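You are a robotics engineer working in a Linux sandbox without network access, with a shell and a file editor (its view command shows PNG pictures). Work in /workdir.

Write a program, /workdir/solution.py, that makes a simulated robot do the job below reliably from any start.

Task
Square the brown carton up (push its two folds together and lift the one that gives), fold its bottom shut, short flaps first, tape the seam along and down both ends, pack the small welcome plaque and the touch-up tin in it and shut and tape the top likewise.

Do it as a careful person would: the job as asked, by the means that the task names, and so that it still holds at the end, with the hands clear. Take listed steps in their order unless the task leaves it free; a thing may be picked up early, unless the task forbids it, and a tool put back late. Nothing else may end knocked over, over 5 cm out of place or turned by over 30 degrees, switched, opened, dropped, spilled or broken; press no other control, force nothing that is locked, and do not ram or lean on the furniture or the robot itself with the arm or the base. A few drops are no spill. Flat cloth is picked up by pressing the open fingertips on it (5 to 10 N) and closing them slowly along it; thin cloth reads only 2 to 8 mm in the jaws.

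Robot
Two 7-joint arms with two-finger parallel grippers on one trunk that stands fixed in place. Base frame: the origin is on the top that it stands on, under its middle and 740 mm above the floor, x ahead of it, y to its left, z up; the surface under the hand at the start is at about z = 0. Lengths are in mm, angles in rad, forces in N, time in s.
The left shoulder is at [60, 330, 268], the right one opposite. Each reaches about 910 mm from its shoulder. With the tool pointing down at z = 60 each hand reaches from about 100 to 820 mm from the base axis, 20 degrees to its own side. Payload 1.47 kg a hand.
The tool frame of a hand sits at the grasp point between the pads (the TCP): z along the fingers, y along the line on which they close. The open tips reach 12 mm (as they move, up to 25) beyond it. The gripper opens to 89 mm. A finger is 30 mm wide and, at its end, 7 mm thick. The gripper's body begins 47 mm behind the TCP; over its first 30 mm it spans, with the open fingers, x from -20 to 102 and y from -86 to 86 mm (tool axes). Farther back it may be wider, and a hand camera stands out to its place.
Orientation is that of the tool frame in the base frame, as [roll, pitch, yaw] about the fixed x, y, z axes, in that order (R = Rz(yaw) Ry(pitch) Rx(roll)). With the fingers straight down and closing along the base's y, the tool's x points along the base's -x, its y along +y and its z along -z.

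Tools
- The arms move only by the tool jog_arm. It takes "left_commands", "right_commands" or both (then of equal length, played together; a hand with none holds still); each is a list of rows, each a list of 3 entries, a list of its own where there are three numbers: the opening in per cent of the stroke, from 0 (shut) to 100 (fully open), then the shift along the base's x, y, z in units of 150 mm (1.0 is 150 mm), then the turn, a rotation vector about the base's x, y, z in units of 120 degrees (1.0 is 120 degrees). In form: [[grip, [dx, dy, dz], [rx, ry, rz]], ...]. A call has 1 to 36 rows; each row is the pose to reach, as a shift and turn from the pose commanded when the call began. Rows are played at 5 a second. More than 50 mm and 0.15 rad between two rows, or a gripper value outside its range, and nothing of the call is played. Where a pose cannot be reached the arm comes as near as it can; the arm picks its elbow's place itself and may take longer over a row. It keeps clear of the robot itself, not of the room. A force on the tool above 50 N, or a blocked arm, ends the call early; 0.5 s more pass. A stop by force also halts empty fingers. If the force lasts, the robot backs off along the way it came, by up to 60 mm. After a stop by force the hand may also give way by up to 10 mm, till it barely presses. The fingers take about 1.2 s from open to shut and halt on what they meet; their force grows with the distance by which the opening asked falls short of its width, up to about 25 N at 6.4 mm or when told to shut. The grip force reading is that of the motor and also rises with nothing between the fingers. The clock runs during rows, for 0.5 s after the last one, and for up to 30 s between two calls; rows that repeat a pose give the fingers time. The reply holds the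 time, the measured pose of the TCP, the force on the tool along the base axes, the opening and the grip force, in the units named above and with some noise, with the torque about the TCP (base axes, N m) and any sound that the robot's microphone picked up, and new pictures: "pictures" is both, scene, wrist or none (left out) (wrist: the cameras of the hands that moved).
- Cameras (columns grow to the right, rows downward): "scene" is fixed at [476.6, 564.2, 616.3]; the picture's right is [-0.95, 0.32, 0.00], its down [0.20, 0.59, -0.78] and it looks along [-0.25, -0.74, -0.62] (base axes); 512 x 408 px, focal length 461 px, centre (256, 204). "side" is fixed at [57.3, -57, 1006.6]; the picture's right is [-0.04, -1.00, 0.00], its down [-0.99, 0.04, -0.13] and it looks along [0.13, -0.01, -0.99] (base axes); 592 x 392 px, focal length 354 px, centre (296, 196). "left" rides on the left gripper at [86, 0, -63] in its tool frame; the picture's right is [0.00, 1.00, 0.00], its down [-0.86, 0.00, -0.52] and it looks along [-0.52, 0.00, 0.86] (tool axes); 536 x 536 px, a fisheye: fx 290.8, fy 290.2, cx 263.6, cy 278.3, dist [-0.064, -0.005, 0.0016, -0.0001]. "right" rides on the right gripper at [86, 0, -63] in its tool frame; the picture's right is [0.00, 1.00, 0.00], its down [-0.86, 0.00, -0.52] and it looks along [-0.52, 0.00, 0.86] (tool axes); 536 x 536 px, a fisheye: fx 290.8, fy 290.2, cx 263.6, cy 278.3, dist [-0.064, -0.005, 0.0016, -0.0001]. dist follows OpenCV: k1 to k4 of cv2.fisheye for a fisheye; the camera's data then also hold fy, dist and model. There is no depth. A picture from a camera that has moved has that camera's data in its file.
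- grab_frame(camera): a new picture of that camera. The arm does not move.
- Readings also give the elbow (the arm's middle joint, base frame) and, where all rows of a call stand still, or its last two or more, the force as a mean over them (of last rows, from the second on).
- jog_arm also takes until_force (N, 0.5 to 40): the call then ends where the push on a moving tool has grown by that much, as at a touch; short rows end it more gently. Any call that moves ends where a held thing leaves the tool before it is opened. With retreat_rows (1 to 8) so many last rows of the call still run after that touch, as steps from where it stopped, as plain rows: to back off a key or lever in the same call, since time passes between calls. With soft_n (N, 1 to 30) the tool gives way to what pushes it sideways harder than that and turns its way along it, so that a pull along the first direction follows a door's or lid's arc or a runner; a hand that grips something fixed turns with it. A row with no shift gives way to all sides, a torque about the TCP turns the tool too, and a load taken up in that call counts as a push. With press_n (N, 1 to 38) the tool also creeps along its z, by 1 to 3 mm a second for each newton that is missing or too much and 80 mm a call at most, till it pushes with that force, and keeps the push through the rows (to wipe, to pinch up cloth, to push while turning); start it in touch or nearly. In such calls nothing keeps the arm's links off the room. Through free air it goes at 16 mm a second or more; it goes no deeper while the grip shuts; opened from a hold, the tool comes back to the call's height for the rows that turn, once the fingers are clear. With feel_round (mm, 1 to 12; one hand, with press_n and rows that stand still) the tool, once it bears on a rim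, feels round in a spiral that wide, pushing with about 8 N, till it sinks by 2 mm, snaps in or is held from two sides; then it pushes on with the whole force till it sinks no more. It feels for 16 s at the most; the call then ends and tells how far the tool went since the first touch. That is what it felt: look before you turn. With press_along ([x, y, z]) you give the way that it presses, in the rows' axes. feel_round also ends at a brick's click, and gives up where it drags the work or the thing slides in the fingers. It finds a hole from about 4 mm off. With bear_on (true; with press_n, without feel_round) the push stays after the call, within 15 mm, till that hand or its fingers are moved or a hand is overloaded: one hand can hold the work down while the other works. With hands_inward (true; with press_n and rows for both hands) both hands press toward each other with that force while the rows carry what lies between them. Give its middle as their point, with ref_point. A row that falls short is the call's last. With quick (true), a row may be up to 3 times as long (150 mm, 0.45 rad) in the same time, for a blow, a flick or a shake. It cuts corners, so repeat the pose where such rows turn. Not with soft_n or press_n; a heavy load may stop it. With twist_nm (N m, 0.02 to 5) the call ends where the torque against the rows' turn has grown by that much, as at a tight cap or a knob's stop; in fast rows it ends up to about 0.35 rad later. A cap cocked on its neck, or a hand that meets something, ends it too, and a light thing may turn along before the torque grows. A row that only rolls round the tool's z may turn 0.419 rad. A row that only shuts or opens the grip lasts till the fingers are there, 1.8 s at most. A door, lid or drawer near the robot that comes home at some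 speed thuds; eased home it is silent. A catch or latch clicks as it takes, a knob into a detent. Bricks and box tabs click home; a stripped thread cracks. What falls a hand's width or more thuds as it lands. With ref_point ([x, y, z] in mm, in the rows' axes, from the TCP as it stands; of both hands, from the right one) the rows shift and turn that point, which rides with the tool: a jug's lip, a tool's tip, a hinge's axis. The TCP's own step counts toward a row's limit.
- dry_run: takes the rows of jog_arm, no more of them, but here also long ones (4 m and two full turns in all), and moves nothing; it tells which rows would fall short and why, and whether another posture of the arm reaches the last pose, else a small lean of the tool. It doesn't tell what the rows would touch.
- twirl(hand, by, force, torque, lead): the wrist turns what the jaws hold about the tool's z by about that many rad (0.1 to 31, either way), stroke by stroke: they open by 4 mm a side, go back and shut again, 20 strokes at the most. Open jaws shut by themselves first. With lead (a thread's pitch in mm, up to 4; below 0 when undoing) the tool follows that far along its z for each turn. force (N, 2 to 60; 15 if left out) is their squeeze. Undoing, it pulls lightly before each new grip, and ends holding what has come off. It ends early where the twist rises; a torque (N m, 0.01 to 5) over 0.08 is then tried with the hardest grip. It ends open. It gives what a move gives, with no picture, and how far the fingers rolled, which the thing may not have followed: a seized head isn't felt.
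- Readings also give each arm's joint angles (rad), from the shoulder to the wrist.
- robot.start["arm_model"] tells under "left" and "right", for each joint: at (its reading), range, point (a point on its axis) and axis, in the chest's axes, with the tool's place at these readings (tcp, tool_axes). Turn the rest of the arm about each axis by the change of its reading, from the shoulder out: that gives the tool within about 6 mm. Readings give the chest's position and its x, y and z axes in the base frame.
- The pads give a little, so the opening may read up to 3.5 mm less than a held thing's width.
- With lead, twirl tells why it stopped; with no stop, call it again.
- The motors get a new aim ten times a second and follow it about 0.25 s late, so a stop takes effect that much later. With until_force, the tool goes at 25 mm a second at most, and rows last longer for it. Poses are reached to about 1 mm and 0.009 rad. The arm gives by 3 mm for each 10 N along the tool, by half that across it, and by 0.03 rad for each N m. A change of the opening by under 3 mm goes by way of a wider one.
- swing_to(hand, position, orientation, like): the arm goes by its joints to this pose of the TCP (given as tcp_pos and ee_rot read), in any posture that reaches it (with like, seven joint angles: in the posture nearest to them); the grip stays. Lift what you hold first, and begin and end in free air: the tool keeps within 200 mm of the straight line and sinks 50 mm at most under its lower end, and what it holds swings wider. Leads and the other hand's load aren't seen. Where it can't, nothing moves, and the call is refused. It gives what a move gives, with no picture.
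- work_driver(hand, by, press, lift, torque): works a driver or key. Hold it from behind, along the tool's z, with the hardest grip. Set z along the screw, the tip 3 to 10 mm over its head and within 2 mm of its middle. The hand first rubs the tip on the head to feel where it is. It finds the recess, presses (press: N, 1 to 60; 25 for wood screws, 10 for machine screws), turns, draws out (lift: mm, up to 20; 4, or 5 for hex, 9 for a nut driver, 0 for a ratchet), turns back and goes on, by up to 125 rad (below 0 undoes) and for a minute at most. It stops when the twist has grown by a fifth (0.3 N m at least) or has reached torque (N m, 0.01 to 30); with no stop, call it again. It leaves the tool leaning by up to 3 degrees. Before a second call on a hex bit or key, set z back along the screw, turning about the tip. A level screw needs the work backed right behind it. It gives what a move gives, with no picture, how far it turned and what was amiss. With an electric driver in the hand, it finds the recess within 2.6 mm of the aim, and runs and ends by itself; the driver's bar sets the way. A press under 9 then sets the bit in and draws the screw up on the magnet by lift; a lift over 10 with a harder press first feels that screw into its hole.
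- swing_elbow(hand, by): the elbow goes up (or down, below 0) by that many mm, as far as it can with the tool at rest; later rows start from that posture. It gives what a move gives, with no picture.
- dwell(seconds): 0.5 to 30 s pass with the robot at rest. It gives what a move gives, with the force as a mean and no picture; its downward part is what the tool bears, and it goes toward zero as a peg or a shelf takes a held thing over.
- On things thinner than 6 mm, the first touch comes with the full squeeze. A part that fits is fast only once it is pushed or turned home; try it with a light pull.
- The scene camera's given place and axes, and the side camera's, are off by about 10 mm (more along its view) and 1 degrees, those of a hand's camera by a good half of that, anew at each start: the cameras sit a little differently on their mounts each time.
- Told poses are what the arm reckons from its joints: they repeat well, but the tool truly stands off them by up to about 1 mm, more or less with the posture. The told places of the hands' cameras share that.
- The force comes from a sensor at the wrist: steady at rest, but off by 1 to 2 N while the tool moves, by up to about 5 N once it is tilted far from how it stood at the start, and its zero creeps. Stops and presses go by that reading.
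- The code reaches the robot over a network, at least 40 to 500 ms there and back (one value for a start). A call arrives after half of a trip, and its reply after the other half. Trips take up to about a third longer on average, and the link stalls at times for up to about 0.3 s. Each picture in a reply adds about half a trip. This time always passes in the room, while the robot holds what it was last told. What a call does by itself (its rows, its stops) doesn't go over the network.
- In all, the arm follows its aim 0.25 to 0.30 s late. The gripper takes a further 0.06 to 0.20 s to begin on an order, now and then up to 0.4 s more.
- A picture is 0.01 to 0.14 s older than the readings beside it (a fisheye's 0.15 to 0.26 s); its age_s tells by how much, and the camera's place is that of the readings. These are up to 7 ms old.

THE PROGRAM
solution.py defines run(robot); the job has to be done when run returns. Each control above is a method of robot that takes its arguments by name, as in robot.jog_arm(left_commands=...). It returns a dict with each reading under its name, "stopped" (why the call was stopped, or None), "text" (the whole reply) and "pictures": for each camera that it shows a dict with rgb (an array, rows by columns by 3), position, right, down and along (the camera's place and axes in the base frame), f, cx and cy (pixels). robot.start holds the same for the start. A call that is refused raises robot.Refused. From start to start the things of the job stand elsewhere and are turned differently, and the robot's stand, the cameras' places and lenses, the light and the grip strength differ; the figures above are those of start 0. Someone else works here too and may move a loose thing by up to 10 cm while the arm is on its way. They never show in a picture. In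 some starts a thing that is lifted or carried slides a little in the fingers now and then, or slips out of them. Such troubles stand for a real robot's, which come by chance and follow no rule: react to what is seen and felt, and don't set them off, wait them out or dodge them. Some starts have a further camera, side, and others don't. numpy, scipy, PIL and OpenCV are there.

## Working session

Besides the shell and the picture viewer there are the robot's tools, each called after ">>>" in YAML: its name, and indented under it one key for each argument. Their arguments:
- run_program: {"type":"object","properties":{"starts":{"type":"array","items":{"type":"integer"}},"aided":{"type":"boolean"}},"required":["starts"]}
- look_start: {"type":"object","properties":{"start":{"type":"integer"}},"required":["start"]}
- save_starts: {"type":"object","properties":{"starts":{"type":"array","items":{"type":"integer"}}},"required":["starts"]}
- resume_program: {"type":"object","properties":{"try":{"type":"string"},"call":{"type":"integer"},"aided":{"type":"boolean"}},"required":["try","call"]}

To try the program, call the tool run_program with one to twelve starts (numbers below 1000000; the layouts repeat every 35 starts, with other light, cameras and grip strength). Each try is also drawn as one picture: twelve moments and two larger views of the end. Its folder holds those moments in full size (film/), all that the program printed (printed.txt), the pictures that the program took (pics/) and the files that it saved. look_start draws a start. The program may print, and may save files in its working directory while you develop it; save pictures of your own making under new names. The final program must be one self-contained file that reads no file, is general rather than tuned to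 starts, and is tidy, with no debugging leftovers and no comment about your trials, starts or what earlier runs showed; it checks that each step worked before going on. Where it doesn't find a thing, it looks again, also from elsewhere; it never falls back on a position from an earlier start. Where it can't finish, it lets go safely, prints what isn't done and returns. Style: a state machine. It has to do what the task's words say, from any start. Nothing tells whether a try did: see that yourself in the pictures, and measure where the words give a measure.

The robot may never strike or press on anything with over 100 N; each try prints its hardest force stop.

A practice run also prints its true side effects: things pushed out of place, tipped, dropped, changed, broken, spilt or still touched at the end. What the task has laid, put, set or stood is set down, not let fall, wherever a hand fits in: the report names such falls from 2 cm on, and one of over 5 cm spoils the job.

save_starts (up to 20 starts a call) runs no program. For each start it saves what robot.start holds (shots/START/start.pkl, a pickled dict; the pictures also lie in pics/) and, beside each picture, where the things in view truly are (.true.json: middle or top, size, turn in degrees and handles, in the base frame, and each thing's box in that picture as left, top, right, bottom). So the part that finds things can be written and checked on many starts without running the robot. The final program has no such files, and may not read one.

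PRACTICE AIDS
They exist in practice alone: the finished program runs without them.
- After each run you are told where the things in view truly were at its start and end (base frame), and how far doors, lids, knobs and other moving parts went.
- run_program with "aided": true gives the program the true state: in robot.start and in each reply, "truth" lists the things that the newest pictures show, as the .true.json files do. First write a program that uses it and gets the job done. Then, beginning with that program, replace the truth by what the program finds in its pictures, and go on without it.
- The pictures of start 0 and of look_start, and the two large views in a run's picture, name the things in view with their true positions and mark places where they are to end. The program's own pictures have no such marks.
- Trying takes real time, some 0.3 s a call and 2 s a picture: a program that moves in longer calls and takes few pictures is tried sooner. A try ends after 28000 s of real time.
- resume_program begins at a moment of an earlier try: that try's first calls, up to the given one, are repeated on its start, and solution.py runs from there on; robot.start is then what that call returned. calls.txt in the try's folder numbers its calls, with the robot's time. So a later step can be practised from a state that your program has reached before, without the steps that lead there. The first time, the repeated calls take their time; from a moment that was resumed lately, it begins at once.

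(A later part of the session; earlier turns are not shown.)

```bash
cd /workdir; mkdir -p dev; cat > dev/summ.py <<'E'
import json,pickle,glob,numpy as np
for s in range(35):
    d=pickle.load(open(f'shots/{s}/start.pkl','rb'))
    T={}
    for f in glob.glob(f'shots/{s}/pics/*.true.json'):
        for t in json.load(open(f))['things']: T[t['name']]=t
    print('==',s,list(d['pictures']),'chest',d['chest position'],'L',d['left_tcp_pos'],'R',d['right_tcp_pos'], 'scene', d['pictures']['scene']['position'])
    for n,t in T.items():
        if 'flap' in n or 'wall' in n: continue
        print('   ',n,t.get('centre',t.get('top')),t.get('size'),t.get('yaw'),t.get('handles',''))
    print('   ',[ (n.replace('brown carton ',''),t['now'],t['pivot']) for n,t in T.items() if 'wall' in n])
E
python3 dev/summ.py
```

```text
== 0 ['scene', 'right', 'left', 'side'] chest [-0.1, -0.1, 268.0] L [525.6, 10.8, 256.3] R [354.9, -296.4, 335.2] scene [476.6 564.2 616.3]
    brown carton [138.0, -147.0, 2.0] [240.0, 101.0, 4.0] -86.0 
    small welcome plaque [291.0, 172.0, 10.0] [200.0, 52.0, 19.0] -50.0 
    brown carton inside [93.0, -150.0, 89.0] [228.0, 158.0] -86.0 
    touch-up tin [112.0, 67.0, 23.0] [51.0, 51.0, 46.0] 123.0 
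    carton leaflet [548.0, -206.0, 133.0] [420.0, 193.0, 265.0] -102.0 
    red tape gun [161.0, -559.0, 29.0] [307.0, 125.0, 58.0] 17.0 [[77.0, -603.0, 29.0]]
    [('back wall', 178.0, [156.0, -436.0, 10.0]), ('left wall', 2.0, [141.0, -197.0, 10.0])]
== 1 ['scene', 'right', 'left', 'side'] chest [0.2, -0.1, 267.9] L [404.4, 224.6, 269.7] R [451.9, -103.4, 248.7] scene [-179.1  354.9  861. ]
    brown carton [138.0, -58.0, 2.0] [240.0, 101.0, 4.0] -94.0 
    small welcome plaque [292.0, 177.0, 10.0] [200.0, 52.0, 19.0] -61.0 
    brown carton inside [93.0, -55.0, 89.0] [228.0, 158.0] -94.0 
    touch-up tin [110.0, 174.0, 23.0] [51.0, 51.0, 46.0] 164.0 
    carton leaflet [557.0, -153.0, 133.0] [420.0, 193.0, 265.0] -93.0 
    [('left wall', 2.0, [134.0, -107.0, 10.0]), ('back wall', 178.0, [119.0, -347.0, 10.0])]
== 2 ['scene', 'right', 'left', 'side'] chest [0.2, 0.1, 268.1] L [449.7, 110.5, 255.6] R [384.2, -256.0, 341.6] scene [-308.6  379.5  673.9]
    brown carton [198.0, -117.0, 2.0] [240.0, 101.0, 4.0] -87.0 
    small welcome plaque [227.0, 139.0, 10.0] [200.0, 52.0, 19.0] 69.0 
    brown carton inside [153.0, -119.0, 89.0] [228.0, 158.0] -87.0 
    touch-up tin [61.0, 140.0, 23.0] [51.0, 51.0, 46.0] -70.0 
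    carton leaflet [481.0, -179.0, 133.0] [420.0, 193.0, 265.0] -84.0 
    [('back wall', 178.0, [211.0, -406.0, 10.0]), ('left wall', 2.0, [200.0, -167.0, 10.0])]
== 3 ['scene', 'right', 'left', 'side'] chest [-0.1, -0.0, 268.0] L [424.6, 185.5, 264.8] R [425.0, -183.5, 295.5] scene [-331.8  349.8  762.8]
    brown carton [192.0, -76.0, 2.0] [240.0, 101.0, 4.0] -106.0 
    small welcome plaque [308.0, 171.0, 10.0] [200.0, 52.0, 19.0] -125.0 
    brown carton inside [150.0, -64.0, 89.0] [228.0, 158.0] -106.0 
    touch-up tin [22.0, 124.0, 23.0] [51.0, 51.0, 46.0] 66.0 
    carton leaflet [484.0, -251.0, 133.0] [420.0, 193.0, 265.0] -84.0 
    [('left wall', 2.0, [178.0, -124.0, 10.0]), ('back wall', 178.0, [111.0, -355.0, 10.0])]
== 4 ['scene', 'right', 'left', 'side'] chest [0.2, 0.1, 268.0] L [384.1, 77.7, 314.9] R [399.1, -355.1, 306.9] scene [-269.7  252.6  815.7]
    brown carton [148.0, -129.0, 2.0] [240.0, 101.0, 4.0] -85.0 
    small welcome plaque [300.0, 136.0, 10.0] [200.0, 52.0, 19.0] 106.0 
    brown carton inside [104.0, -132.0, 89.0] [228.0, 158.0] -85.0 
    touch-up tin [120.0, 129.0, 23.0] [51.0, 51.0, 46.0] -26.0 
    carton leaflet [511.0, -161.0, 133.0] [420.0, 193.0, 265.0] -83.0 
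    red tape gun [182.0, -569.0, 29.0] [307.0, 125.0, 58.0] 0.0 [[89.0, -587.0, 29.0]]
    [('back wall', 178.0, [171.0, -418.0, 10.0]), ('left wall', 2.0, [152.0, -179.0, 10.0])]
== 5 ['scene', 'right', 'left', 'side'] chest [0.0, -0.0, 268.1] L [462.2, -26.3, 299.6] R [396.5, -400.5, 338.9] scene [-91.9 359.8 885.5]
    brown carton [148.0, -137.0, 2.0] [240.0, 101.0, 4.0] -90.0 
    small welcome plaque [69.0, 184.0, 10.0] [200.0, 52.0, 19.0] -168.0 
    brown carton inside [103.0, -137.0, 89.0] [228.0, 158.0] -90.0 
    touch-up tin [134.0, 91.0, 23.0] [51.0, 51.0, 46.0] 104.0 
    carton leaflet [488.0, -222.0, 133.0] [420.0, 193.0, 265.0] -90.0 
    red tape gun [168.0, -582.0, 29.0] [307.0, 125.0, 58.0] 0.0 [[74.0, -599.0, 29.0]]
    [('back wall', 178.0, [148.0, -427.0, 10.0]), ('left wall', 2.0, [148.0, -187.0, 10.0])]
== 6 ['scene', 'right', 'left', 'side'] chest [0.1, 0.0, 267.9] L [378.2, 101.2, 297.4] R [413.1, -209.0, 293.6] scene [-215.7  228.5  860.6]
    brown carton [184.0, -103.0, 2.0] [240.0, 101.0, 4.0] -84.0 
    small welcome plaque [230.0, 139.0, 10.0] [200.0, 52.0, 19.0] 41.0 
    brown carton inside [139.0, -108.0, 89.0] [228.0, 158.0] -84.0 
    touch-up tin [23.0, 181.0, 23.0] [51.0, 51.0, 46.0] -127.0 
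    carton leaflet [535.0, -193.0, 133.0] [420.0, 193.0, 265.0] -83.0 
    [('back wall', 178.0, [216.0, -391.0, 10.0]), ('left wall', 2.0, [189.0, -153.0, 10.0])]
== 7 ['scene', 'right', 'left', 'side'] chest [0.0, 0.1, 268.0] L [366.0, 139.3, 318.8] R [420.0, -193.5, 288.3] scene [544.3 928.8 763.2]
    brown carton [168.0, -89.0, 2.0] [240.0, 101.0, 4.0] -112.0 
    small welcome plaque [321.0, 210.0, 10.0] [200.0, 52.0, 19.0] -112.0 
    brown carton inside [127.0, -72.0, 89.0] [228.0, 158.0] -112.0 
    touch-up tin [190.0, 158.0, 23.0] [51.0, 51.0, 46.0] -67.0 
    carton leaflet [562.0, -68.0, 133.0] [420.0, 193.0, 265.0] -92.0 
    [('left wall', 2.0, [149.0, -135.0, 10.0]), ('back wall', 178.0, [58.0, -357.0, 10.0])]
== 8 ['scene', 'right', 'left', 'side'] chest [-0.1, -0.1, 268.1] L [389.6, 32.0, 334.8] R [382.5, -260.4, 305.7] scene [-100.3  318.   842. ]
    brown carton [191.0, -122.0, 2.0] [240.0, 101.0, 4.0] -85.0 
    small welcome plaque [333.0, 85.0, 10.0] [200.0, 52.0, 19.0] 171.0 
    brown carton inside [147.0, -126.0, 89.0] [228.0, 158.0] -85.0 
    touch-up tin [143.0, 122.0, 23.0] [51.0, 51.0, 46.0] 54.0 
    carton leaflet [526.0, -237.0, 133.0] [420.0, 193.0, 265.0] -81.0 
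    red tape gun [120.0, -511.0, 29.0] [307.0, 125.0, 58.0] 3.0 [[28.0, -532.0, 29.0]]
    [('back wall', 178.0, [216.0, -411.0, 10.0]), ('left wall', 2.0, [195.0, -172.0, 10.0])]
== 9 ['scene', 'right', 'left', 'side'] chest [0.1, 0.1, 267.9] L [387.9, 54.4, 314.8] R [386.0, -368.9, 300.6] scene [-564.3  525.9  881.6]
    brown carton [170.0, -155.0, 2.0] [240.0, 101.0, 4.0] -99.0 
    small welcome plaque [230.0, 56.0, 10.0] [200.0, 52.0, 19.0] -160.0 
    brown carton inside [126.0, -148.0, 89.0] [228.0, 158.0] -99.0 
    touch-up tin [174.0, 184.0, 23.0] [51.0, 51.0, 46.0] 30.0 
    carton leaflet [502.0, -168.0, 133.0] [420.0, 193.0, 265.0] -82.0 
    red tape gun [175.0, -527.0, 29.0] [307.0, 125.0, 58.0] 12.0 [[88.0, -564.0, 29.0]]
    [('back wall', 178.0, [123.0, -441.0, 10.0]), ('left wall', 2.0, [162.0, -205.0, 10.0])]
== 10 ['scene', 'right', 'left', 'side'] chest [0.1, 0.2, 267.9] L [404.0, 225.0, 311.9] R [429.5, -172.4, 258.4] scene [ 504.2 -674.3  664.4]
    brown carton [176.0, -103.0, 2.0] [240.0, 101.0, 4.0] -113.0 
    small welcome plaque [279.0, 236.0, 10.0] [200.0, 52.0, 19.0] 83.0 
    brown carton inside [135.0, -86.0, 89.0] [228.0, 158.0] -113.0 
    touch-up tin [133.0, 193.0, 23.0] [51.0, 51.0, 46.0] -12.0 
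    carton leaflet [498.0, -159.0, 133.0] [420.0, 193.0, 265.0] -88.0 
    [('left wall', 2.0, [156.0, -149.0, 10.0]), ('back wall', 178.0, [61.0, -370.0, 10.0])]
== 11 ['scene', 'right', 'left', 'side'] chest [0.2, -0.0, 267.9] L [455.6, 81.5, 272.8] R [402.8, -227.9, 263.1] scene [295.9 528.8 646. ]
    brown carton [182.0, -113.0, 2.0] [240.0, 101.0, 4.0] -72.0 
    small welcome plaque [291.0, 103.0, 10.0] [200.0, 52.0, 19.0] 20.0 
    brown carton inside [140.0, -127.0, 89.0] [228.0, 158.0] -72.0 
    touch-up tin [125.0, 157.0, 23.0] [51.0, 51.0, 46.0] 43.0 
    carton leaflet [544.0, -231.0, 133.0] [420.0, 193.0, 265.0] -107.0 
    [('back wall', 178.0, [272.0, -389.0, 10.0]), ('left wall', 2.0, [198.0, -160.0, 10.0])]
== 12 ['scene', 'right', 'left', 'side'] chest [-0.0, -0.1, 268.3] L [461.5, 37.2, 254.9] R [391.6, -379.1, 304.2] scene [351.  509.2 634.5]
    brown carton [148.0, -137.0, 2.0] [240.0, 101.0, 4.0] -90.0 
    small welcome plaque [299.0, 84.0, 10.0] [200.0, 52.0, 19.0] 153.0 
    brown carton inside [103.0, -137.0, 89.0] [228.0, 158.0] -90.0 
    touch-up tin [141.0, 149.0, 23.0] [51.0, 51.0, 46.0] -99.0 
    carton leaflet [488.0, -222.0, 133.0] [420.0, 193.0, 265.0] -90.0 
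    red tape gun [168.0, -582.0, 29.0] [307.0, 125.0, 58.0] 0.0 [[74.0, -599.0, 29.0]]
    [('back wall', 178.0, [148.0, -427.0, 10.0]), ('left wall', 2.0, [148.0, -187.0, 10.0])]
== 13 ['scene', 'right', 'left', 'side'] chest [-0.0, -0.0, 267.8] L [463.3, 15.4, 300.4] R [360.4, -291.5, 320.3] scene [433.8 435.2 746. ]
    brown carton [141.0, -143.0, 2.0] [240.0, 101.0, 4.0] -77.0 
    small welcome plaque [232.0, 139.0, 10.0] [200.0, 52.0, 19.0] -98.0 
    brown carton inside [97.0, -153.0, 89.0] [228.0, 158.0] -77.0 
    touch-up tin [125.0, 137.0, 23.0] [51.0, 51.0, 46.0] -21.0 
    carton leaflet [495.0, -140.0, 133.0] [420.0, 193.0, 265.0] -89.0 
    red tape gun [189.0, -538.0, 29.0] [307.0, 125.0, 58.0] 21.0 [[108.0, -587.0, 29.0]]
    [('back wall', 178.0, [204.0, -426.0, 10.0]), ('left wall', 2.0, [151.0, -192.0, 10.0])]
== 14 ['scene', 'right', 'left', 'side'] chest [0.1, 0.1, 267.9] L [442.7, 133.3, 273.3] R [404.7, -224.7, 260.0] scene [-220.2  255.9  844.8]
    brown carton [195.0, -87.0, 2.0] [240.0, 101.0, 4.0] -80.0 
    small welcome plaque [187.0, 219.0, 10.0] [200.0, 52.0, 19.0] 165.0 
    brown carton inside [151.0, -94.0, 89.0] [228.0, 158.0] -80.0 
    touch-up tin [153.0, 96.0, 23.0] [51.0, 51.0, 46.0] 12.0 
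    carton leaflet [509.0, -139.0, 133.0] [420.0, 193.0, 265.0] -78.0 
    red tape gun [150.0, -485.0, 29.0] [307.0, 125.0, 58.0] -2.0 [[56.0, -499.0, 29.0]]
    [('back wall', 178.0, [244.0, -373.0, 10.0]), ('left wall', 2.0, [203.0, -136.0, 10.0])]
== 15 ['scene', 'right', 'left', 'side'] chest [0.1, 0.2, 267.8] L [389.9, 28.4, 327.2] R [429.5, -497.5, 264.9] scene [ 264.9 -859.5  682.1]
    brown carton [211.0, -180.0, 2.0] [240.0, 101.0, 4.0] -95.0 
    small welcome plaque [204.0, 142.0, 10.0] [200.0, 52.0, 19.0] 97.0 
    brown carton inside [167.0, -176.0, 89.0] [228.0, 158.0] -95.0 
    touch-up tin [321.0, 81.0, 23.0] [51.0, 51.0, 46.0] -29.0 
    carton leaflet [467.0, -226.0, 133.0] [420.0, 193.0, 265.0] -101.0 
    red tape gun [184.0, -608.0, 29.0] [307.0, 125.0, 58.0] 12.0 [[97.0, -645.0, 29.0]]
    [('right wall', 2.0, [201.0, -299.0, 4.0]), ('back wall', 178.0, [187.0, -469.0, 10.0]), ('left wall', 2.0, [207.0, -229.0, 10.0])]
== 16 ['scene', 'right', 'left', 'side'] chest [-0.1, -0.1, 268.1] L [447.8, 117.2, 255.3] R [404.9, -223.9, 256.9] scene [  56.9 -476.8  826.7]
    brown carton [136.0, 77.0, 2.0] [240.0, 101.0, 4.0] 76.0 
    small welcome plaque [243.0, -167.0, 10.0] [200.0, 52.0, 19.0] 5.0 
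    brown carton inside [179.0, 66.0, 89.0] [228.0, 158.0] 76.0 
    touch-up tin [72.0, -166.0, 23.0] [51.0, 51.0, 46.0] -110.0 
    [('back wall', 178.0, [204.0, 358.0, 10.0]), ('left wall', 2.0, [147.0, 125.0, 10.0])]
== 17 ['scene', 'right', 'left', 'side'] chest [0.1, -0.1, 268.1] L [435.5, 236.3, 304.9] R [447.9, -117.2, 261.4] scene [-279.3  514.3  673.7]
    brown carton [137.0, -80.0, 2.0] [240.0, 101.0, 4.0] -101.0 
    small welcome plaque [323.0, 241.0, 10.0] [200.0, 52.0, 19.0] 96.0 
    brown carton inside [94.0, -72.0, 89.0] [228.0, 158.0] -101.0 
    touch-up tin [153.0, 192.0, 23.0] [51.0, 51.0, 46.0] -140.0 
    carton leaflet [577.0, -84.0, 133.0] [420.0, 193.0, 265.0] -86.0 
    [('left wall', 2.0, [128.0, -129.0, 10.0]), ('back wall', 178.0, [83.0, -365.0, 10.0])]
== 18 ['scene', 'right', 'left', 'side'] chest [-0.1, -0.0, 268.0] L [389.2, 43.2, 326.4] R [374.1, -272.1, 331.5] scene [-228.6  326.4  809.2]
    brown carton [148.0, -137.0, 2.0] [240.0, 101.0, 4.0] -90.0 
    small welcome plaque [236.0, 69.0, 10.0] [200.0, 52.0, 19.0] 180.0 
    brown carton inside [103.0, -137.0, 89.0] [228.0, 158.0] -90.0 
    touch-up tin [318.0, 187.0, 23.0] [51.0, 51.0, 46.0] 70.0 
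    carton leaflet [488.0, -222.0, 133.0] [420.0, 193.0, 265.0] -90.0 
    [('back wall', 178.0, [148.0, -427.0, 10.0]), ('left wall', 2.0, [148.0, -187.0, 10.0])]
== 19 ['scene', 'right', 'left', 'side'] chest [-0.1, 0.0, 268.0] L [386.1, 255.3, 327.1] R [364.3, -141.9, 343.1] scene [-80.3 461.5 849.1]
    brown carton [148.0, -87.0, 2.0] [240.0, 101.0, 4.0] -90.0 
    small welcome plaque [232.0, 215.0, 10.0] [200.0, 52.0, 19.0] -119.0 
    brown carton inside [103.0, -87.0, 89.0] [228.0, 158.0] -90.0 
    touch-up tin [106.0, 235.0, 23.0] [51.0, 51.0, 46.0] -158.0 
    carton leaflet [488.0, -172.0, 133.0] [420.0, 193.0, 265.0] -90.0 
    [('left wall', 2.0, [148.0, -137.0, 10.0]), ('back wall', 178.0, [148.0, -377.0, 10.0])]
== 20 ['scene', 'right', 'left', 'side'] chest [0.1, -0.1, 268.0] L [462.8, -1.5, 314.5] R [372.8, -382.8, 313.2] scene [428.7 567.1 575.3]
    brown carton [133.0, -150.0, 2.0] [240.0, 101.0, 4.0] -89.0 
    small welcome plaque [242.0, 191.0, 10.0] [200.0, 52.0, 19.0] -4.0 
    brown carton inside [88.0, -150.0, 89.0] [228.0, 158.0] -89.0 
    touch-up tin [162.0, 83.0, 23.0] [51.0, 51.0, 46.0] 153.0 
    carton leaflet [529.0, -155.0, 133.0] [420.0, 193.0, 265.0] -99.0 
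    red tape gun [151.0, -540.0, 29.0] [307.0, 125.0, 58.0] 15.0 [[66.0, -582.0, 29.0]]
    [('back wall', 178.0, [135.0, -439.0, 10.0])]
== 21 ['scene', 'right', 'left', 'side'] chest [-0.1, -0.1, 268.1] L [459.7, 52.8, 256.1] R [407.6, -397.0, 314.0] scene [ 384.5 -741.6  736.5]
    brown carton [199.0, -173.0, 2.0] [240.0, 101.0, 4.0] -105.0 
    small welcome plaque [200.0, 148.0, 10.0] [200.0, 52.0, 19.0] -180.0 
    brown carton inside [156.0, -162.0, 89.0] [228.0, 158.0] -105.0 
    touch-up tin [57.0, 187.0, 23.0] [51.0, 51.0, 46.0] 92.0 
    carton leaflet [548.0, -173.0, 133.0] [420.0, 193.0, 265.0] -97.0 
    red tape gun [186.0, -534.0, 29.0] [307.0, 125.0, 58.0] -29.0 [[95.0, -505.0, 29.0]]
    [('back wall', 178.0, [124.0, -453.0, 10.0]), ('left wall', 2.0, [186.0, -221.0, 10.0])]
== 22 ['scene', 'right', 'left', 'side'] chest [-0.1, 0.1, 268.0] L [426.0, 388.8, 286.8] R [390.5, -29.2, 256.0] scene [ 434.  -596.3  788.5]
    brown carton [150.0, -55.0, 2.0] [240.0, 101.0, 4.0] -98.0 
    small welcome plaque [302.0, 194.0, 10.0] [200.0, 52.0, 19.0] 167.0 
    brown carton inside [106.0, -49.0, 89.0] [228.0, 158.0] -98.0 
    touch-up tin [314.0, 316.0, 23.0] [51.0, 51.0, 46.0] 145.0 
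    carton leaflet [565.0, -51.0, 133.0] [420.0, 193.0, 265.0] -95.0 
    [('left wall', 2.0, [143.0, -105.0, 10.0]), ('back wall', 178.0, [109.0, -342.0, 10.0])]
== 23 ['scene', 'right', 'left', 'side'] chest [-0.0, 0.0, 268.0] L [445.1, 126.7, 257.2] R [373.2, -273.0, 310.5] scene [-43.6 334.4 865.7]
    brown carton [219.0, -154.0, 2.0] [240.0, 101.0, 4.0] -114.0 
    small welcome plaque [312.0, 167.0, 10.0] [200.0, 52.0, 19.0] 29.0 
    brown carton inside [178.0, -136.0, 89.0] [228.0, 158.0] -114.0 
    touch-up tin [50.0, 187.0, 23.0] [51.0, 51.0, 46.0] 103.0 
    carton leaflet [517.0, -150.0, 133.0] [420.0, 193.0, 265.0] -90.0 
    red tape gun [155.0, -573.0, 29.0] [307.0, 125.0, 58.0] 17.0 [[70.0, -616.0, 29.0]]
    [('left wall', 2.0, [198.0, -200.0, 10.0]), ('back wall', 178.0, [100.0, -419.0, 10.0])]
== 24 ['scene', 'right', 'left', 'side'] chest [0.1, 0.0, 268.0] L [411.5, 211.9, 268.8] R [384.0, -74.9, 251.3] scene [-82.8 456.2 808. ]
    brown carton [137.0, -57.0, 2.0] [240.0, 101.0, 4.0] -97.0 
    small welcome plaque [255.0, 215.0, 10.0] [200.0, 52.0, 19.0] -131.0 
    brown carton inside [93.0, -52.0, 89.0] [228.0, 158.0] -97.0 
    touch-up tin [93.0, 135.0, 23.0] [51.0, 51.0, 46.0] -60.0 
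    carton leaflet [507.0, -150.0, 133.0] [420.0, 193.0, 265.0] -108.0 
    [('left wall', 2.0, [132.0, -107.0, 10.0]), ('back wall', 178.0, [104.0, -345.0, 10.0])]
== 25 ['scene', 'right', 'left', 'side'] chest [-0.1, -0.0, 267.9] L [568.7, 64.5, 275.5] R [406.9, -334.8, 352.1] scene [-280.3  348.   659.5]
    brown carton [167.0, -135.0, 2.0] [240.0, 101.0, 4.0] -106.0 
    small welcome plaque [328.0, 112.0, 10.0] [200.0, 52.0, 19.0] -125.0 
    brown carton inside [124.0, -123.0, 89.0] [228.0, 158.0] -106.0 
    touch-up tin [161.0, 166.0, 23.0] [51.0, 51.0, 46.0] -173.0 
    carton leaflet [502.0, -255.0, 133.0] [420.0, 193.0, 265.0] -79.0 
    red tape gun [178.0, -544.0, 29.0] [307.0, 125.0, 58.0] 22.0 [[98.0, -596.0, 29.0]]
    [('back wall', 178.0, [87.0, -414.0, 10.0])]
== 26 ['scene', 'right', 'left', 'side'] chest [-0.1, 0.1, 267.8] L [446.5, 459.4, 251.4] R [391.1, -6.0, 259.8] scene [-461.5  450.1  696.7]
    brown carton [162.0, -36.0, 2.0] [240.0, 101.0, 4.0] -107.0 
    small welcome plaque [323.0, 339.0, 10.0] [200.0, 52.0, 19.0] 109.0 
    brown carton inside [119.0, -23.0, 89.0] [228.0, 158.0] -107.0 
    touch-up tin [169.0, 210.0, 23.0] [51.0, 51.0, 46.0] 101.0 
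    carton leaflet [552.0, -96.0, 133.0] [420.0, 193.0, 265.0] -73.0 
    [('left wall', 2.0, [147.0, -84.0, 10.0]), ('back wall', 178.0, [76.0, -313.0, 10.0])]
== 27 ['scene', 'right', 'left', 'side'] chest [-0.0, 0.1, 267.9] L [413.7, 207.3, 321.6] R [433.6, -164.6, 293.4] scene [-96.5   4.3 769.7]
    brown carton [154.0, 76.0, 2.0] [240.0, 101.0, 4.0] 83.0 
    small welcome plaque [20.0, -111.0, 10.0] [200.0, 52.0, 19.0] 7.0 
    brown carton inside [198.0, 71.0, 89.0] [228.0, 158.0] 83.0 
    touch-up tin [173.0, -157.0, 23.0] [51.0, 51.0, 46.0] 7.0 
    [('back wall', 178.0, [190.0, 364.0, 10.0]), ('left wall', 2.0, [160.0, 126.0, 10.0])]
== 28 ['scene', 'right', 'left', 'side'] chest [0.1, -0.2, 267.9] L [440.4, 271.4, 320.4] R [374.9, -115.1, 350.4] scene [-255.8  513.5  740.2]
    brown carton [147.0, -72.0, 2.0] [240.0, 101.0, 4.0] -80.0 
    small welcome plaque [320.0, 178.0, 10.0] [200.0, 52.0, 19.0] 148.0 
    brown carton inside [103.0, -80.0, 89.0] [228.0, 158.0] -80.0 
    touch-up tin [70.0, 218.0, 23.0] [51.0, 51.0, 46.0] 166.0 
    carton leaflet [481.0, -139.0, 133.0] [420.0, 193.0, 265.0] -80.0 
    [('back wall', 178.0, [199.0, -357.0, 10.0]), ('left wall', 2.0, [156.0, -121.0, 10.0])]
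== 29 ['scene', 'right', 'left', 'side'] chest [-0.0, -0.1, 268.0] L [463.1, 1.8, 286.8] R [377.0, -268.8, 352.5] scene [422.8 589.4 665.9]
    brown carton [137.0, -136.0, 2.0] [240.0, 101.0, 4.0] -80.0 
    small welcome plaque [266.0, 213.0, 10.0] [200.0, 52.0, 19.0] -73.0 
    brown carton inside [93.0, -144.0, 89.0] [228.0, 158.0] -80.0 
    touch-up tin [142.0, 72.0, 23.0] [51.0, 51.0, 46.0] 90.0 
    carton leaflet [524.0, -184.0, 133.0] [420.0, 193.0, 265.0] -87.0 
    [('back wall', 178.0, [189.0, -421.0, 10.0]), ('left wall', 2.0, [146.0, -185.0, 10.0])]
== 30 ['scene', 'right', 'left', 'side'] chest [0.0, -0.1, 268.0] L [492.3, -80.4, 222.6] R [361.2, -479.5, 315.0] scene [586.7 471.5 652.5]
    brown carton [210.0, -229.0, 2.0] [240.0, 101.0, 4.0] -88.0 
    small welcome plaque [252.0, 171.0, 10.0] [200.0, 52.0, 19.0] -17.0 
    brown carton inside [165.0, -230.0, 89.0] [228.0, 158.0] -88.0 
    touch-up tin [85.0, 82.0, 23.0] [51.0, 51.0, 46.0] 21.0 
    carton leaflet [535.0, -193.0, 133.0] [420.0, 193.0, 265.0] -90.0 
    red tape gun [188.0, -590.0, 29.0] [307.0, 125.0, 58.0] 2.0 [[95.0, -611.0, 29.0]]
    [('back wall', 178.0, [218.0, -518.0, 10.0]), ('left wall', 2.0, [211.0, -279.0, 10.0])]
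== 31 ['scene', 'right', 'left', 'side'] chest [-0.0, -0.1, 267.9] L [418.7, 331.0, 302.3] R [439.2, -146.5, 245.7] scene [-100.3  422.2  853.4]
    brown carton [180.0, -55.0, 2.0] [240.0, 101.0, 4.0] -59.0 
    small welcome plaque [260.0, 265.0, 10.0] [200.0, 52.0, 19.0] -72.0 
    brown carton inside [141.0, -77.0, 89.0] [228.0, 158.0] -59.0 
    touch-up tin [162.0, 187.0, 23.0] [51.0, 51.0, 46.0] 89.0 
    carton leaflet [579.0, -23.0, 133.0] [420.0, 193.0, 265.0] -79.0 
    [('back wall', 178.0, [327.0, -304.0, 10.0]), ('left wall', 2.0, [205.0, -98.0, 10.0])]
== 32 ['scene', 'right', 'left', 'side'] chest [-0.2, -0.0, 268.1] L [483.0, 81.1, 242.8] R [425.1, -272.4, 337.3] scene [-529.   635.4  861.1]
    brown carton [148.0, -137.0, 2.0] [240.0, 101.0, 4.0] -90.0 
    small welcome plaque [241.0, 195.0, 10.0] [200.0, 52.0, 19.0] -109.0 
    brown carton inside [103.0, -137.0, 89.0] [228.0, 158.0] -90.0 
    touch-up tin [50.0, 180.0, 23.0] [51.0, 51.0, 46.0] -87.0 
    carton leaflet [488.0, -222.0, 133.0] [420.0, 193.0, 265.0] -90.0 
    [('back wall', 178.0, [148.0, -427.0, 10.0]), ('left wall', 2.0, [148.0, -187.0, 10.0])]
== 33 ['scene', 'right', 'left', 'side'] chest [-0.1, -0.0, 268.3] L [450.0, 107.8, 254.8] R [384.3, -258.0, 343.2] scene [195.9 662.3 649.7]
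    brown carton [168.0, -151.0, 2.0] [240.0, 101.0, 4.0] -93.0 
    small welcome plaque [145.0, 100.0, 10.0] [200.0, 52.0, 19.0] -174.0 
    brown carton inside [123.0, -149.0, 89.0] [228.0, 158.0] -93.0 
    touch-up tin [279.0, 278.0, 23.0] [51.0, 51.0, 46.0] 97.0 
    carton leaflet [493.0, -98.0, 133.0] [420.0, 193.0, 265.0] -106.0 
    [('back wall', 178.0, [155.0, -440.0, 10.0]), ('left wall', 2.0, [166.0, -201.0, 10.0])]
== 34 ['scene', 'right', 'left', 'side'] chest [-0.2, 0.2, 267.8] L [462.3, -20.6, 336.2] R [395.1, -359.1, 312.7] scene [394.  596.8 650.3]
    brown carton [148.0, -137.0, 2.0] [240.0, 101.0, 4.0] -90.0 
    small welcome plaque [205.0, 185.0, 10.0] [200.0, 52.0, 19.0] -103.0 
    brown carton inside [103.0, -137.0, 89.0] [228.0, 158.0] -90.0 
    touch-up tin [104.0, 62.0, 23.0] [51.0, 51.0, 46.0] 171.0 
    carton leaflet [488.0, -222.0, 133.0] [420.0, 193.0, 265.0] -90.0 
    red tape gun [168.0, -582.0, 29.0] [307.0, 125.0, 58.0] 0.0 [[74.0, -599.0, 29.0]]
    [('back wall', 178.0, [148.0, -427.0, 10.0])]
```

```bash
cd /workdir; python3 -c "
import pickle,pprint
d=pickle.load(open('shots/0/start.pkl','rb'))
for k,v in d.items():
    if k=='pictures':
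        for c,p in v.items(): print(c,{a:(b if a!='rgb' else b.shape) for a,b in p.items()})
    else: print(k,':',v)
"; pip list 2>/dev/null
```

```text
stopped : None
text : clock: 0.0
left_tcp_pos: [525.6, 10.8, 256.3]
left_ee_rot: [-3.141, -0.002, -3.14]
left_force: [0.0, 0.0, 0.0]
left_wrist_torque: [0.0, 0.0, 0.0]
left_gripper_width: 88.8
left_grip_force: 0.0
left_joint angles: [0.222, 0.339, 0.459, 1.562, -0.154, 1.281, -2.44]
left_elbow: [192.9, 275.9, 529.1]
right_tcp_pos: [354.9, -296.4, 335.2]
right_ee_rot: [3.141, 0.0, -3.14]
right_force: [0.0, 0.0, 0.0]
right_wrist_torque: [0.0, 0.0, 0.0]
right_gripper_width: 88.8
right_grip_force: 0.0
right_joint angles: [1.23, -0.92, -0.674, 2.244, -0.522, 1.679, -2.424]
right_elbow: [22.1, -536.8, 477.9]
chest position: [-0.1, -0.1, 268.0]
chest axes: [[1.0, 0.0004, 0.0], [-0.0004, 1.0, 0.0], [0.0, 0.0, 1.0]]
clock : 0.0
left_tcp_pos : [525.6, 10.8, 256.3]
left_ee_rot : [-3.141, -0.002, -3.14]
left_force : [0.0, 0.0, 0.0]
left_wrist_torque : [0.0, 0.0, 0.0]
left_gripper_width : 88.8
left_grip_force : 0.0
left_joint angles : [0.222, 0.339, 0.459, 1.562, -0.154, 1.281, -2.44]
left_elbow : [192.9, 275.9, 529.1]
right_tcp_pos : [354.9, -296.4, 335.2]
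right_ee_rot : [3.141, 0.0, -3.14]
right_force : [0.0, 0.0, 0.0]
right_wrist_torque : [0.0, 0.0, 0.0]
right_gripper_width : 88.8
right_grip_force : 0.0
right_joint angles : [1.23, -0.92, -0.674, 2.244, -0.522, 1.679, -2.424]
right_elbow : [22.1, -536.8, 477.9]
chest position : [-0.1, -0.1, 268.0]
chest axes : [[1.0, 0.0004, 0.0], [-0.0004, 1.0, 0.0], [0.0, 0.0, 1.0]]
scene {'position': array([476.6, 564.2, 616.3]), 'right': array([-0.9464,  0.323 ,  0.    ]), 'down': array([ 0.2002,  0.5868, -0.7846]), 'along': array([-0.2534, -0.7426, -0.62  ]), 'f': 461.0, 'cx': 256.0, 'cy': 204.0, 'age_s': 0.017, 'rgb': (408, 512, 3)}
right {'position': array([ 268.7, -295.1,  399. ]), 'right': array([2.e-04, 1.e+00, 7.e-04]), 'down': array([ 8.558e-01, -5.000e-04,  5.172e-01]), 'along': array([ 5.172e-01,  4.000e-04, -8.558e-01]), 'f': 290.8, 'cx': 263.6, 'cy': 278.3, 'fy': 290.2, 'dist': array([-0.064 , -0.005 ,  0.0016, -0.0001]), 'model': 'fisheye', 'age_s': 0.223, 'rgb': (536, 536, 3)}
left {'position': array([439.4,  10.6, 320.9]), 'right': array([-0.e+00,  1.e+00,  8.e-04]), 'down': array([ 8.568e-01, -3.000e-04,  5.157e-01]), 'along': array([ 5.157e-01,  6.000e-04, -8.568e-01]), 'f': 290.8, 'cx': 263.6, 'cy': 278.3, 'fy': 290.2, 'dist': array([-0.064 , -0.005 ,  0.0016, -0.0001]), 'model': 'fisheye', 'age_s': 0.25, 'rgb': (536, 536, 3)}
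side {'position': array([  57.3,  -57. , 1006.6]), 'right': array([-0.043 , -0.9991,  0.    ]), 'down': array([-0.9904,  0.0426, -0.1314]), 'along': array([ 0.1313, -0.0056, -0.9913]), 'f': 354.0, 'cx': 296.0, 'cy': 196.0, 'age_s': 0.039, 'rgb': (392, 592, 3)}
arm_model : {'left': {'at': [0.22096, 0.3379, 0.45832, 1.56137, -0.15307, 1.28055, -2.43927], 'range': [[-3.05433, 3.05433], [-2.02458, 2.05949], [-3.05433, 3.05433], [-0.05236, 3.15905], [-3.05433, 3.05433], [-1.65806, 3.10669], [-3.05433, 3.05433]], 'point': [[60.0, 330.0, 0.0], [60.0, 330.0, 0.0], [154.8, 308.7, 276.5], [193.0, 276.3, 260.9], [468.1, 59.5, 235.5], [468.1, 59.5, 235.5], [526.0, 10.6, 138.3]], 'axis': [[0.0, 0.0, -1.0], [0.2192, 0.9757, 0.0], [-0.3234, 0.0727, -0.9435], [0.6039, 0.7834, -0.1467], [-0.7315, 0.6179, 0.2883], [0.6451, 0.7641, -0.0007], [0.002, -0.0009, 1.0]], 'slides': [False, False, False, False, False, False, False], 'tcp': [525.6, 10.7, -11.5], 'tool_axes': [[-1.0, -0.0011, 0.002], [-0.0011, 1.0, 0.0009], [-0.002, 0.0009, -1.0]]}, 'right': {'at': [1.23116, -0.91926, -0.67335, 2.24397, -0.5215, 1.67866, -2.42426], 'range': [[-3.05433, 3.05433], [-2.02458, 2.05949], [-3.05433, 3.05433], [-0.05236, 3.15905], [-3.05433, 3.05433], [-1.65806, 3.10669], [-3.05433, 3.05433]], 'point': [[60.0, -330.0, 0.0], [60.0, -330.0, 0.0], [-17.6, -549.7, 177.7], [21.5, -537.1, 210.4], [297.9, -346.8, 314.1], [297.9, -346.8, 314.1], [355.0, -296.8, 217.1]], 'axis': [[0.0, 0.0, 1.0], [-0.9429, 0.3332, 0.0], [-0.2649, -0.7497, 0.6064], [-0.611, 0.6171, 0.4959], [0.7484, 0.6544, 0.1079], [-0.6583, 0.7528, 0.0006], [-0.0002, 0.0006, -1.0]], 'slides': [False, False, False, False, False, False, False], 'tcp': [355.0, -296.7, 67.3], 'tool_axes': [[-1.0, -0.0012, 0.0002], [-0.0012, 1.0, 0.0006], [-0.0002, 0.0006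, -1.0]]}}
```

```bash
cd /workdir; cat > dev/mont.py <<'E'
import sys
from PIL import Image, ImageDraw
def mont(files,out,cols=3,scale=1.0,labels=None):
    ims=[Image.open(f).convert('RGB') if isinstance(f,str) else f for f in files]
    ims=[i.resize((int(i.width*scale),int(i.height*scale)),Image.LANCZOS) for i in ims]
    w=max(i.width for i in ims);h=max(i.height for i in ims)
    rows=(len(ims)+cols-1)//cols
    M=Image.new('RGB',(w*cols,h*rows))
    for k,i in enumerate(ims):
        M.paste(i,((k%cols)*w,(k//cols)*h))
        lab=labels[k] if labels else (files[k][-30:] if isinstance(files[k],str) else str(k))
        d=ImageDraw.Draw(M); d.rectangle([(k%cols)*w,(k//cols)*h,(k%cols)*w+6*len(lab)+4,(k//cols)*h+12],fill=(0,0,0)); d.text(((k%cols)*w+2,(k//cols)*h),lab,fill=(255,255,0))
    M.save(out)
if __name__=='__main__':
    mont(sys.argv[4:],sys.argv[1],int(sys.argv[2]),float(sys.argv[3]))
E
python3 dev/mont.py /tmp/a.png 3 1 shots/{1,2,3,15,16,27,31,23,30}/pics/000_side.png; python3 dev/mont.py /tmp/b.png 3 1 shots/{1,2,3,15,16,27,31,23,30}/pics/000_scene.png
```

```text
(no output)
```

View /tmp/a.png

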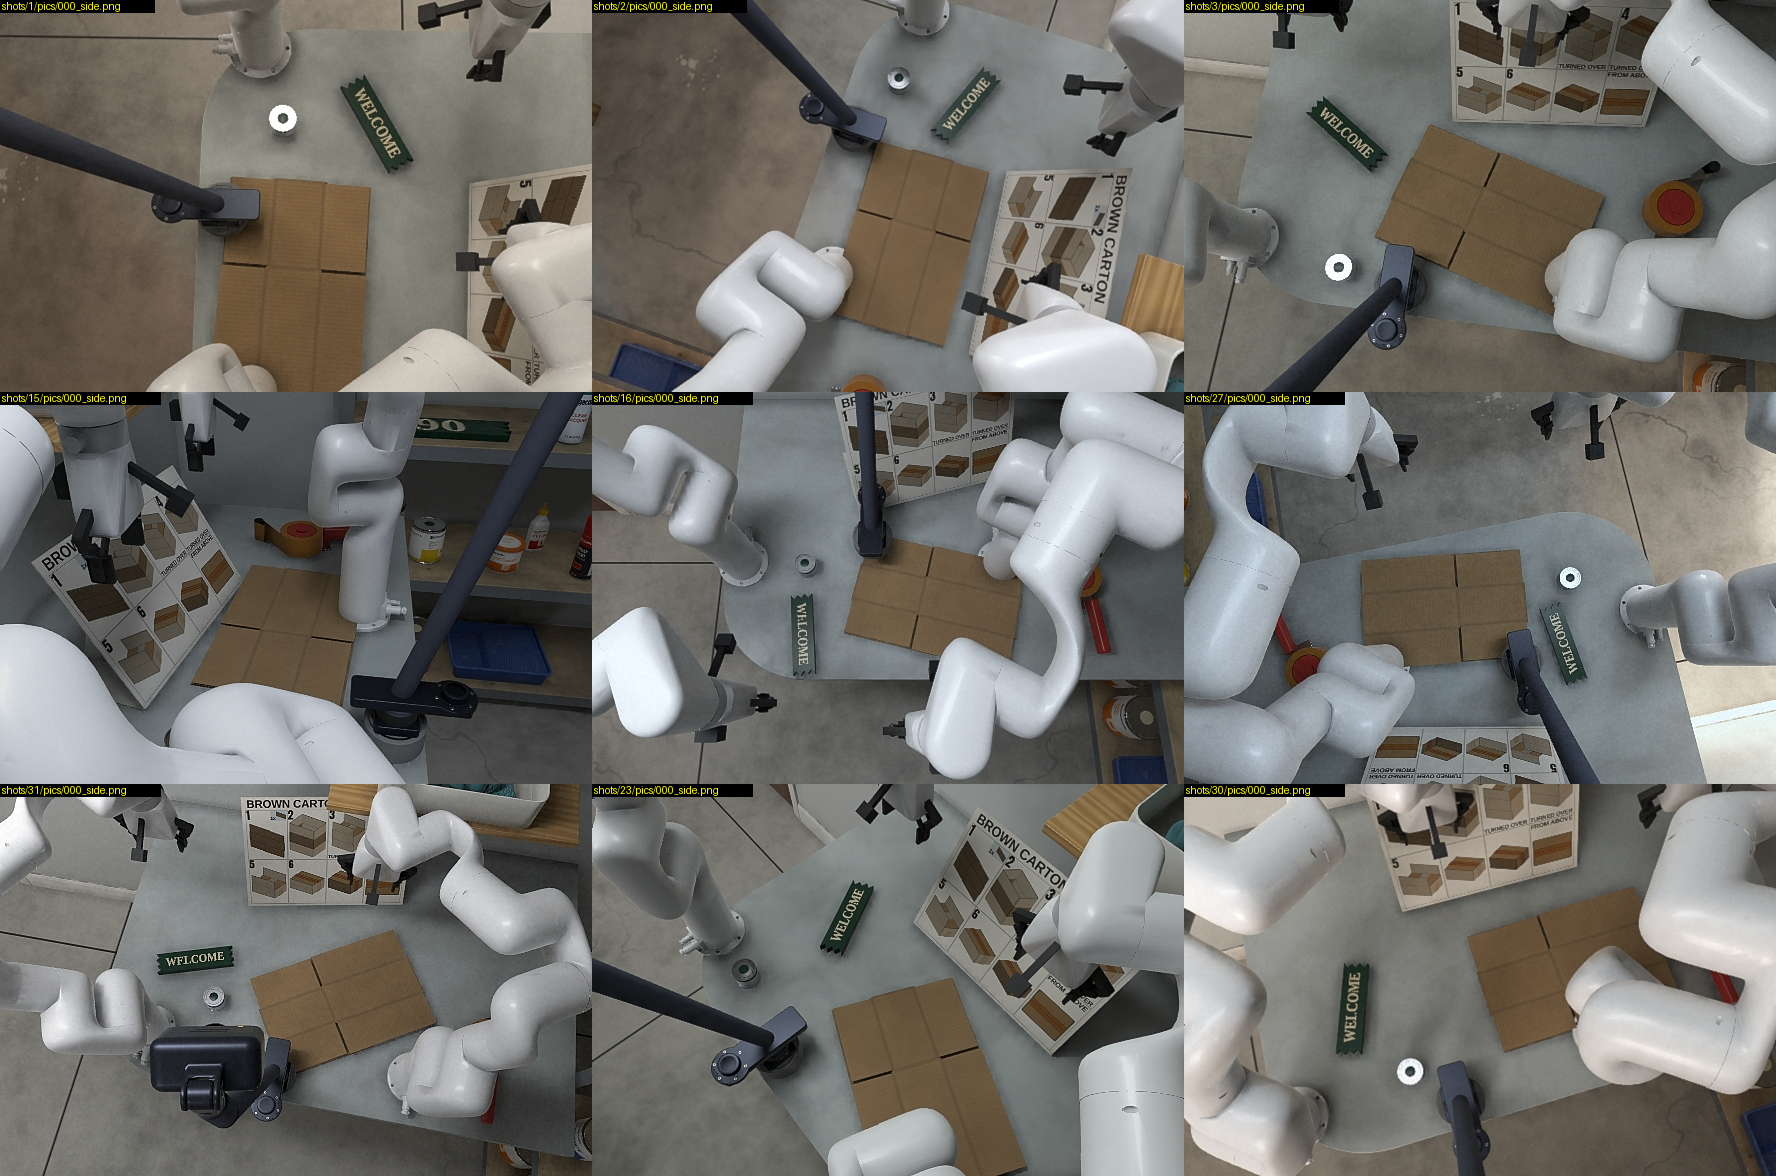

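View /tmp/b.png

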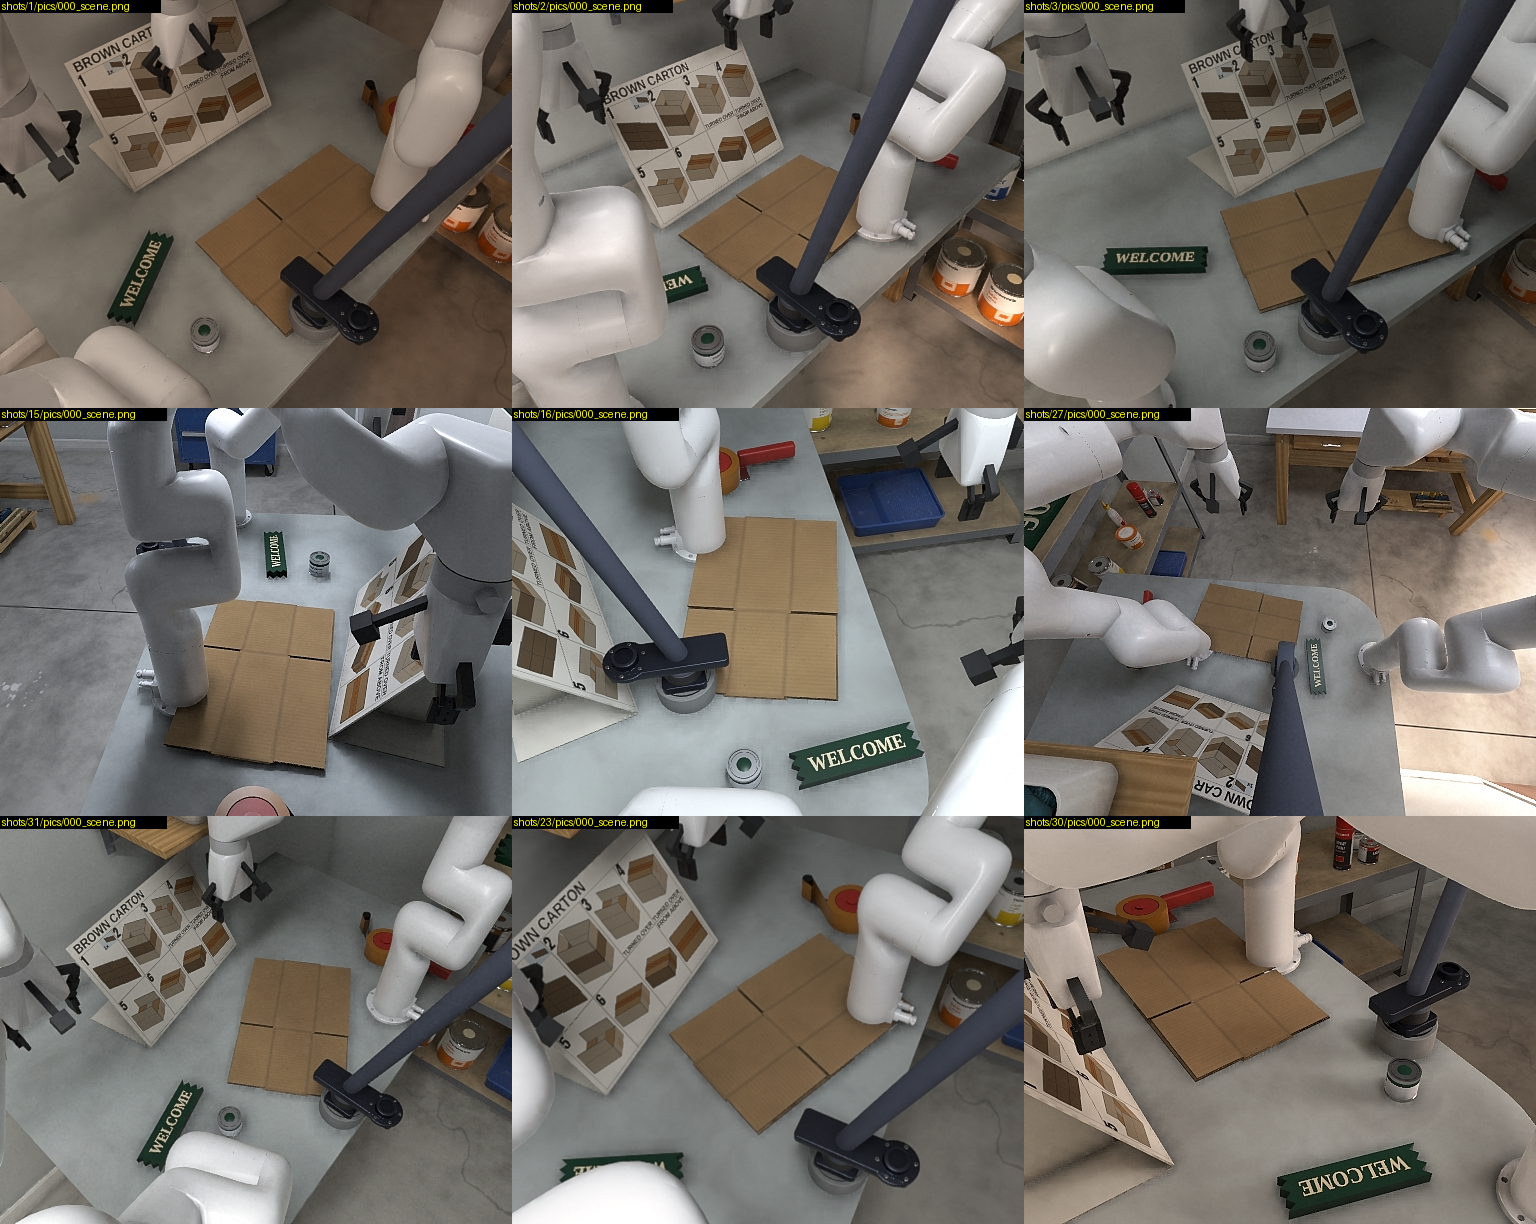

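```bash
cd /workdir; cat > dev/lib0.py <<'E'
import numpy as np, cv2, json, pickle
from scipy.spatial.transform import Rotation as Rot
from PIL import Image
A=np.array
def unit(v):
    v=np.asarray(v,float); return v/np.linalg.norm(v)
def frame(z,x):
    z=unit(z); x=np.asarray(x,float); x=unit(x-z*(x@z)); return np.column_stack([x,np.cross(z,x),z])
def rot(axis,deg): return Rot.from_rotvec(unit(axis)*np.radians(deg)).as_matrix()
HANDS=('left','right')
class Bot:
    def __init__(s,robot):
        s.r=robot; s.last=robot.start; s.cmd={}; s.grip={}
        for h in HANDS:
            s.sync(h); s.grip[h]=min(100,s.last[h+'_gripper_width']/0.888)
    def pose(s,h):
        return A(s.last[h+'_tcp_pos'],float),Rot.from_euler('xyz',s.last[h+'_ee_rot']).as_matrix()
    def sync(s,h): s.cmd[h]=s.pose(h)
    def swing(s,h,p,R,like=None):
        kw={} if like is None else {'like':[float(x) for x in like]}
        s.last=s.r.swing_to(hand=h,position=[float(x) for x in p],orientation=[float(x) for x in Rot.from_matrix(R).as_euler('xyz')],**kw); s.sync(h); return s.last
    def play(s,paths,**kw):
        n=max(len(p) for p in paths.values())
        for i in range(0,n,36):
            args={}
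            for h,P in paths.items():
                P=list(P)+[P[-1]]*(n-len(P)); p0,R0=s.cmd[h]; rows=[]
                for p,R,g in P[i:i+36]:
                    rows.append([float(g),[float(v) for v in (p-p0)/150],[float(v) for v in Rot.from_matrix(R@R0.T).as_rotvec()/np.radians(120)]])
                args[h+'_commands']=rows; s.cmd[h]=(p,R); s.grip[h]=g
            k=dict(kw)
            if i+36<n: k.pop('pictures',None)
            s.last=s.r.jog_arm(**args,**k)
            if s.last['stopped']:
                print('STOP',s.last['stopped'])
                for h in paths: s.sync(h)
                break
        return s.last
    def line(s,a,b,step=40,turn=0.13):
        (p0,R0,g0),(p1,R1,g1)=a,b
        rv=Rot.from_matrix(R1@R0.T).as_rotvec()
        n=int(max(1,np.ceil(np.linalg.norm(p1-p0)/step),np.ceil(np.linalg.norm(rv)/turn)))
        return [(p0+(p1-p0)*k/n,Rot.from_rotvec(rv*k/n).as_matrix()@R0,g1) for k in range(1,n+1)]
    def move(s,h,p=None,R=None,g=None,step=40,**kw):
        p0,R0=s.cmd[h]
        b=(p0 if p is None else A(p,float),R0 if R is None else R,s.grip[h] if g is None else g)
        return s.play({h:s.line((p0,R0,s.grip[h]),b,step)},**kw)
CAM=A([86.,0,-63]); CAMR=rot([0,1,0],-31.1)
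def campose(eye,target,up):
    eye=A(eye,float); Rc=frame(A(target,float)-eye,up); R=Rc@CAMR.T
    return eye-R@CAM,R
E
cat > dev/e1.py <<'E'
def run(robot):
    b=Bot(robot)
    import os,sys
    print(os.getcwd(),[m for m in dir(robot) if not m.startswith('_')])
    def look(h,eye,t,up):
        p,R=campose(eye,t,up)
        try:
            r=b.swing(h,p,R); print(r['text'])
        except robot.Refused as e: print('refused',e); return
        r=robot.grab_frame(camera=h)
    r=b.move('left',[400,250,350]); print(r['text']); print(r.keys())
    look('right',[300,-160,300],[540,-206,130],[0,0,-1])
    look('right',[200,-560,230],[200,-560,0],[0,-1,0])
    look('right',[260,-540,190],[260,-540,0],[0,-1,0])
    look('right',[110,-590,200],[110,-590,0],[0,-1,0])
    look('right',[400,-520,170],[270,-540,30],[1,0,0])
    look('right',[300,-680,150],[250,-540,30],[0,-1,0])
    look('right',[260,-400,150],[240,-540,30],[0,1,0])
    look('right',[250,-200,400],[140,-230,0],[1,0,0])
    print(robot.dry_run(right_commands=[[100,[0,0,-1],[0,0,0]],[100,[-1,-1,-1],[0,0,0]]]))
    r=b.move('right',g=0,pictures='both'); print(r['text'])
E
cat dev/lib0.py dev/e1.py > solution.py
```

```text
(no output)
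```

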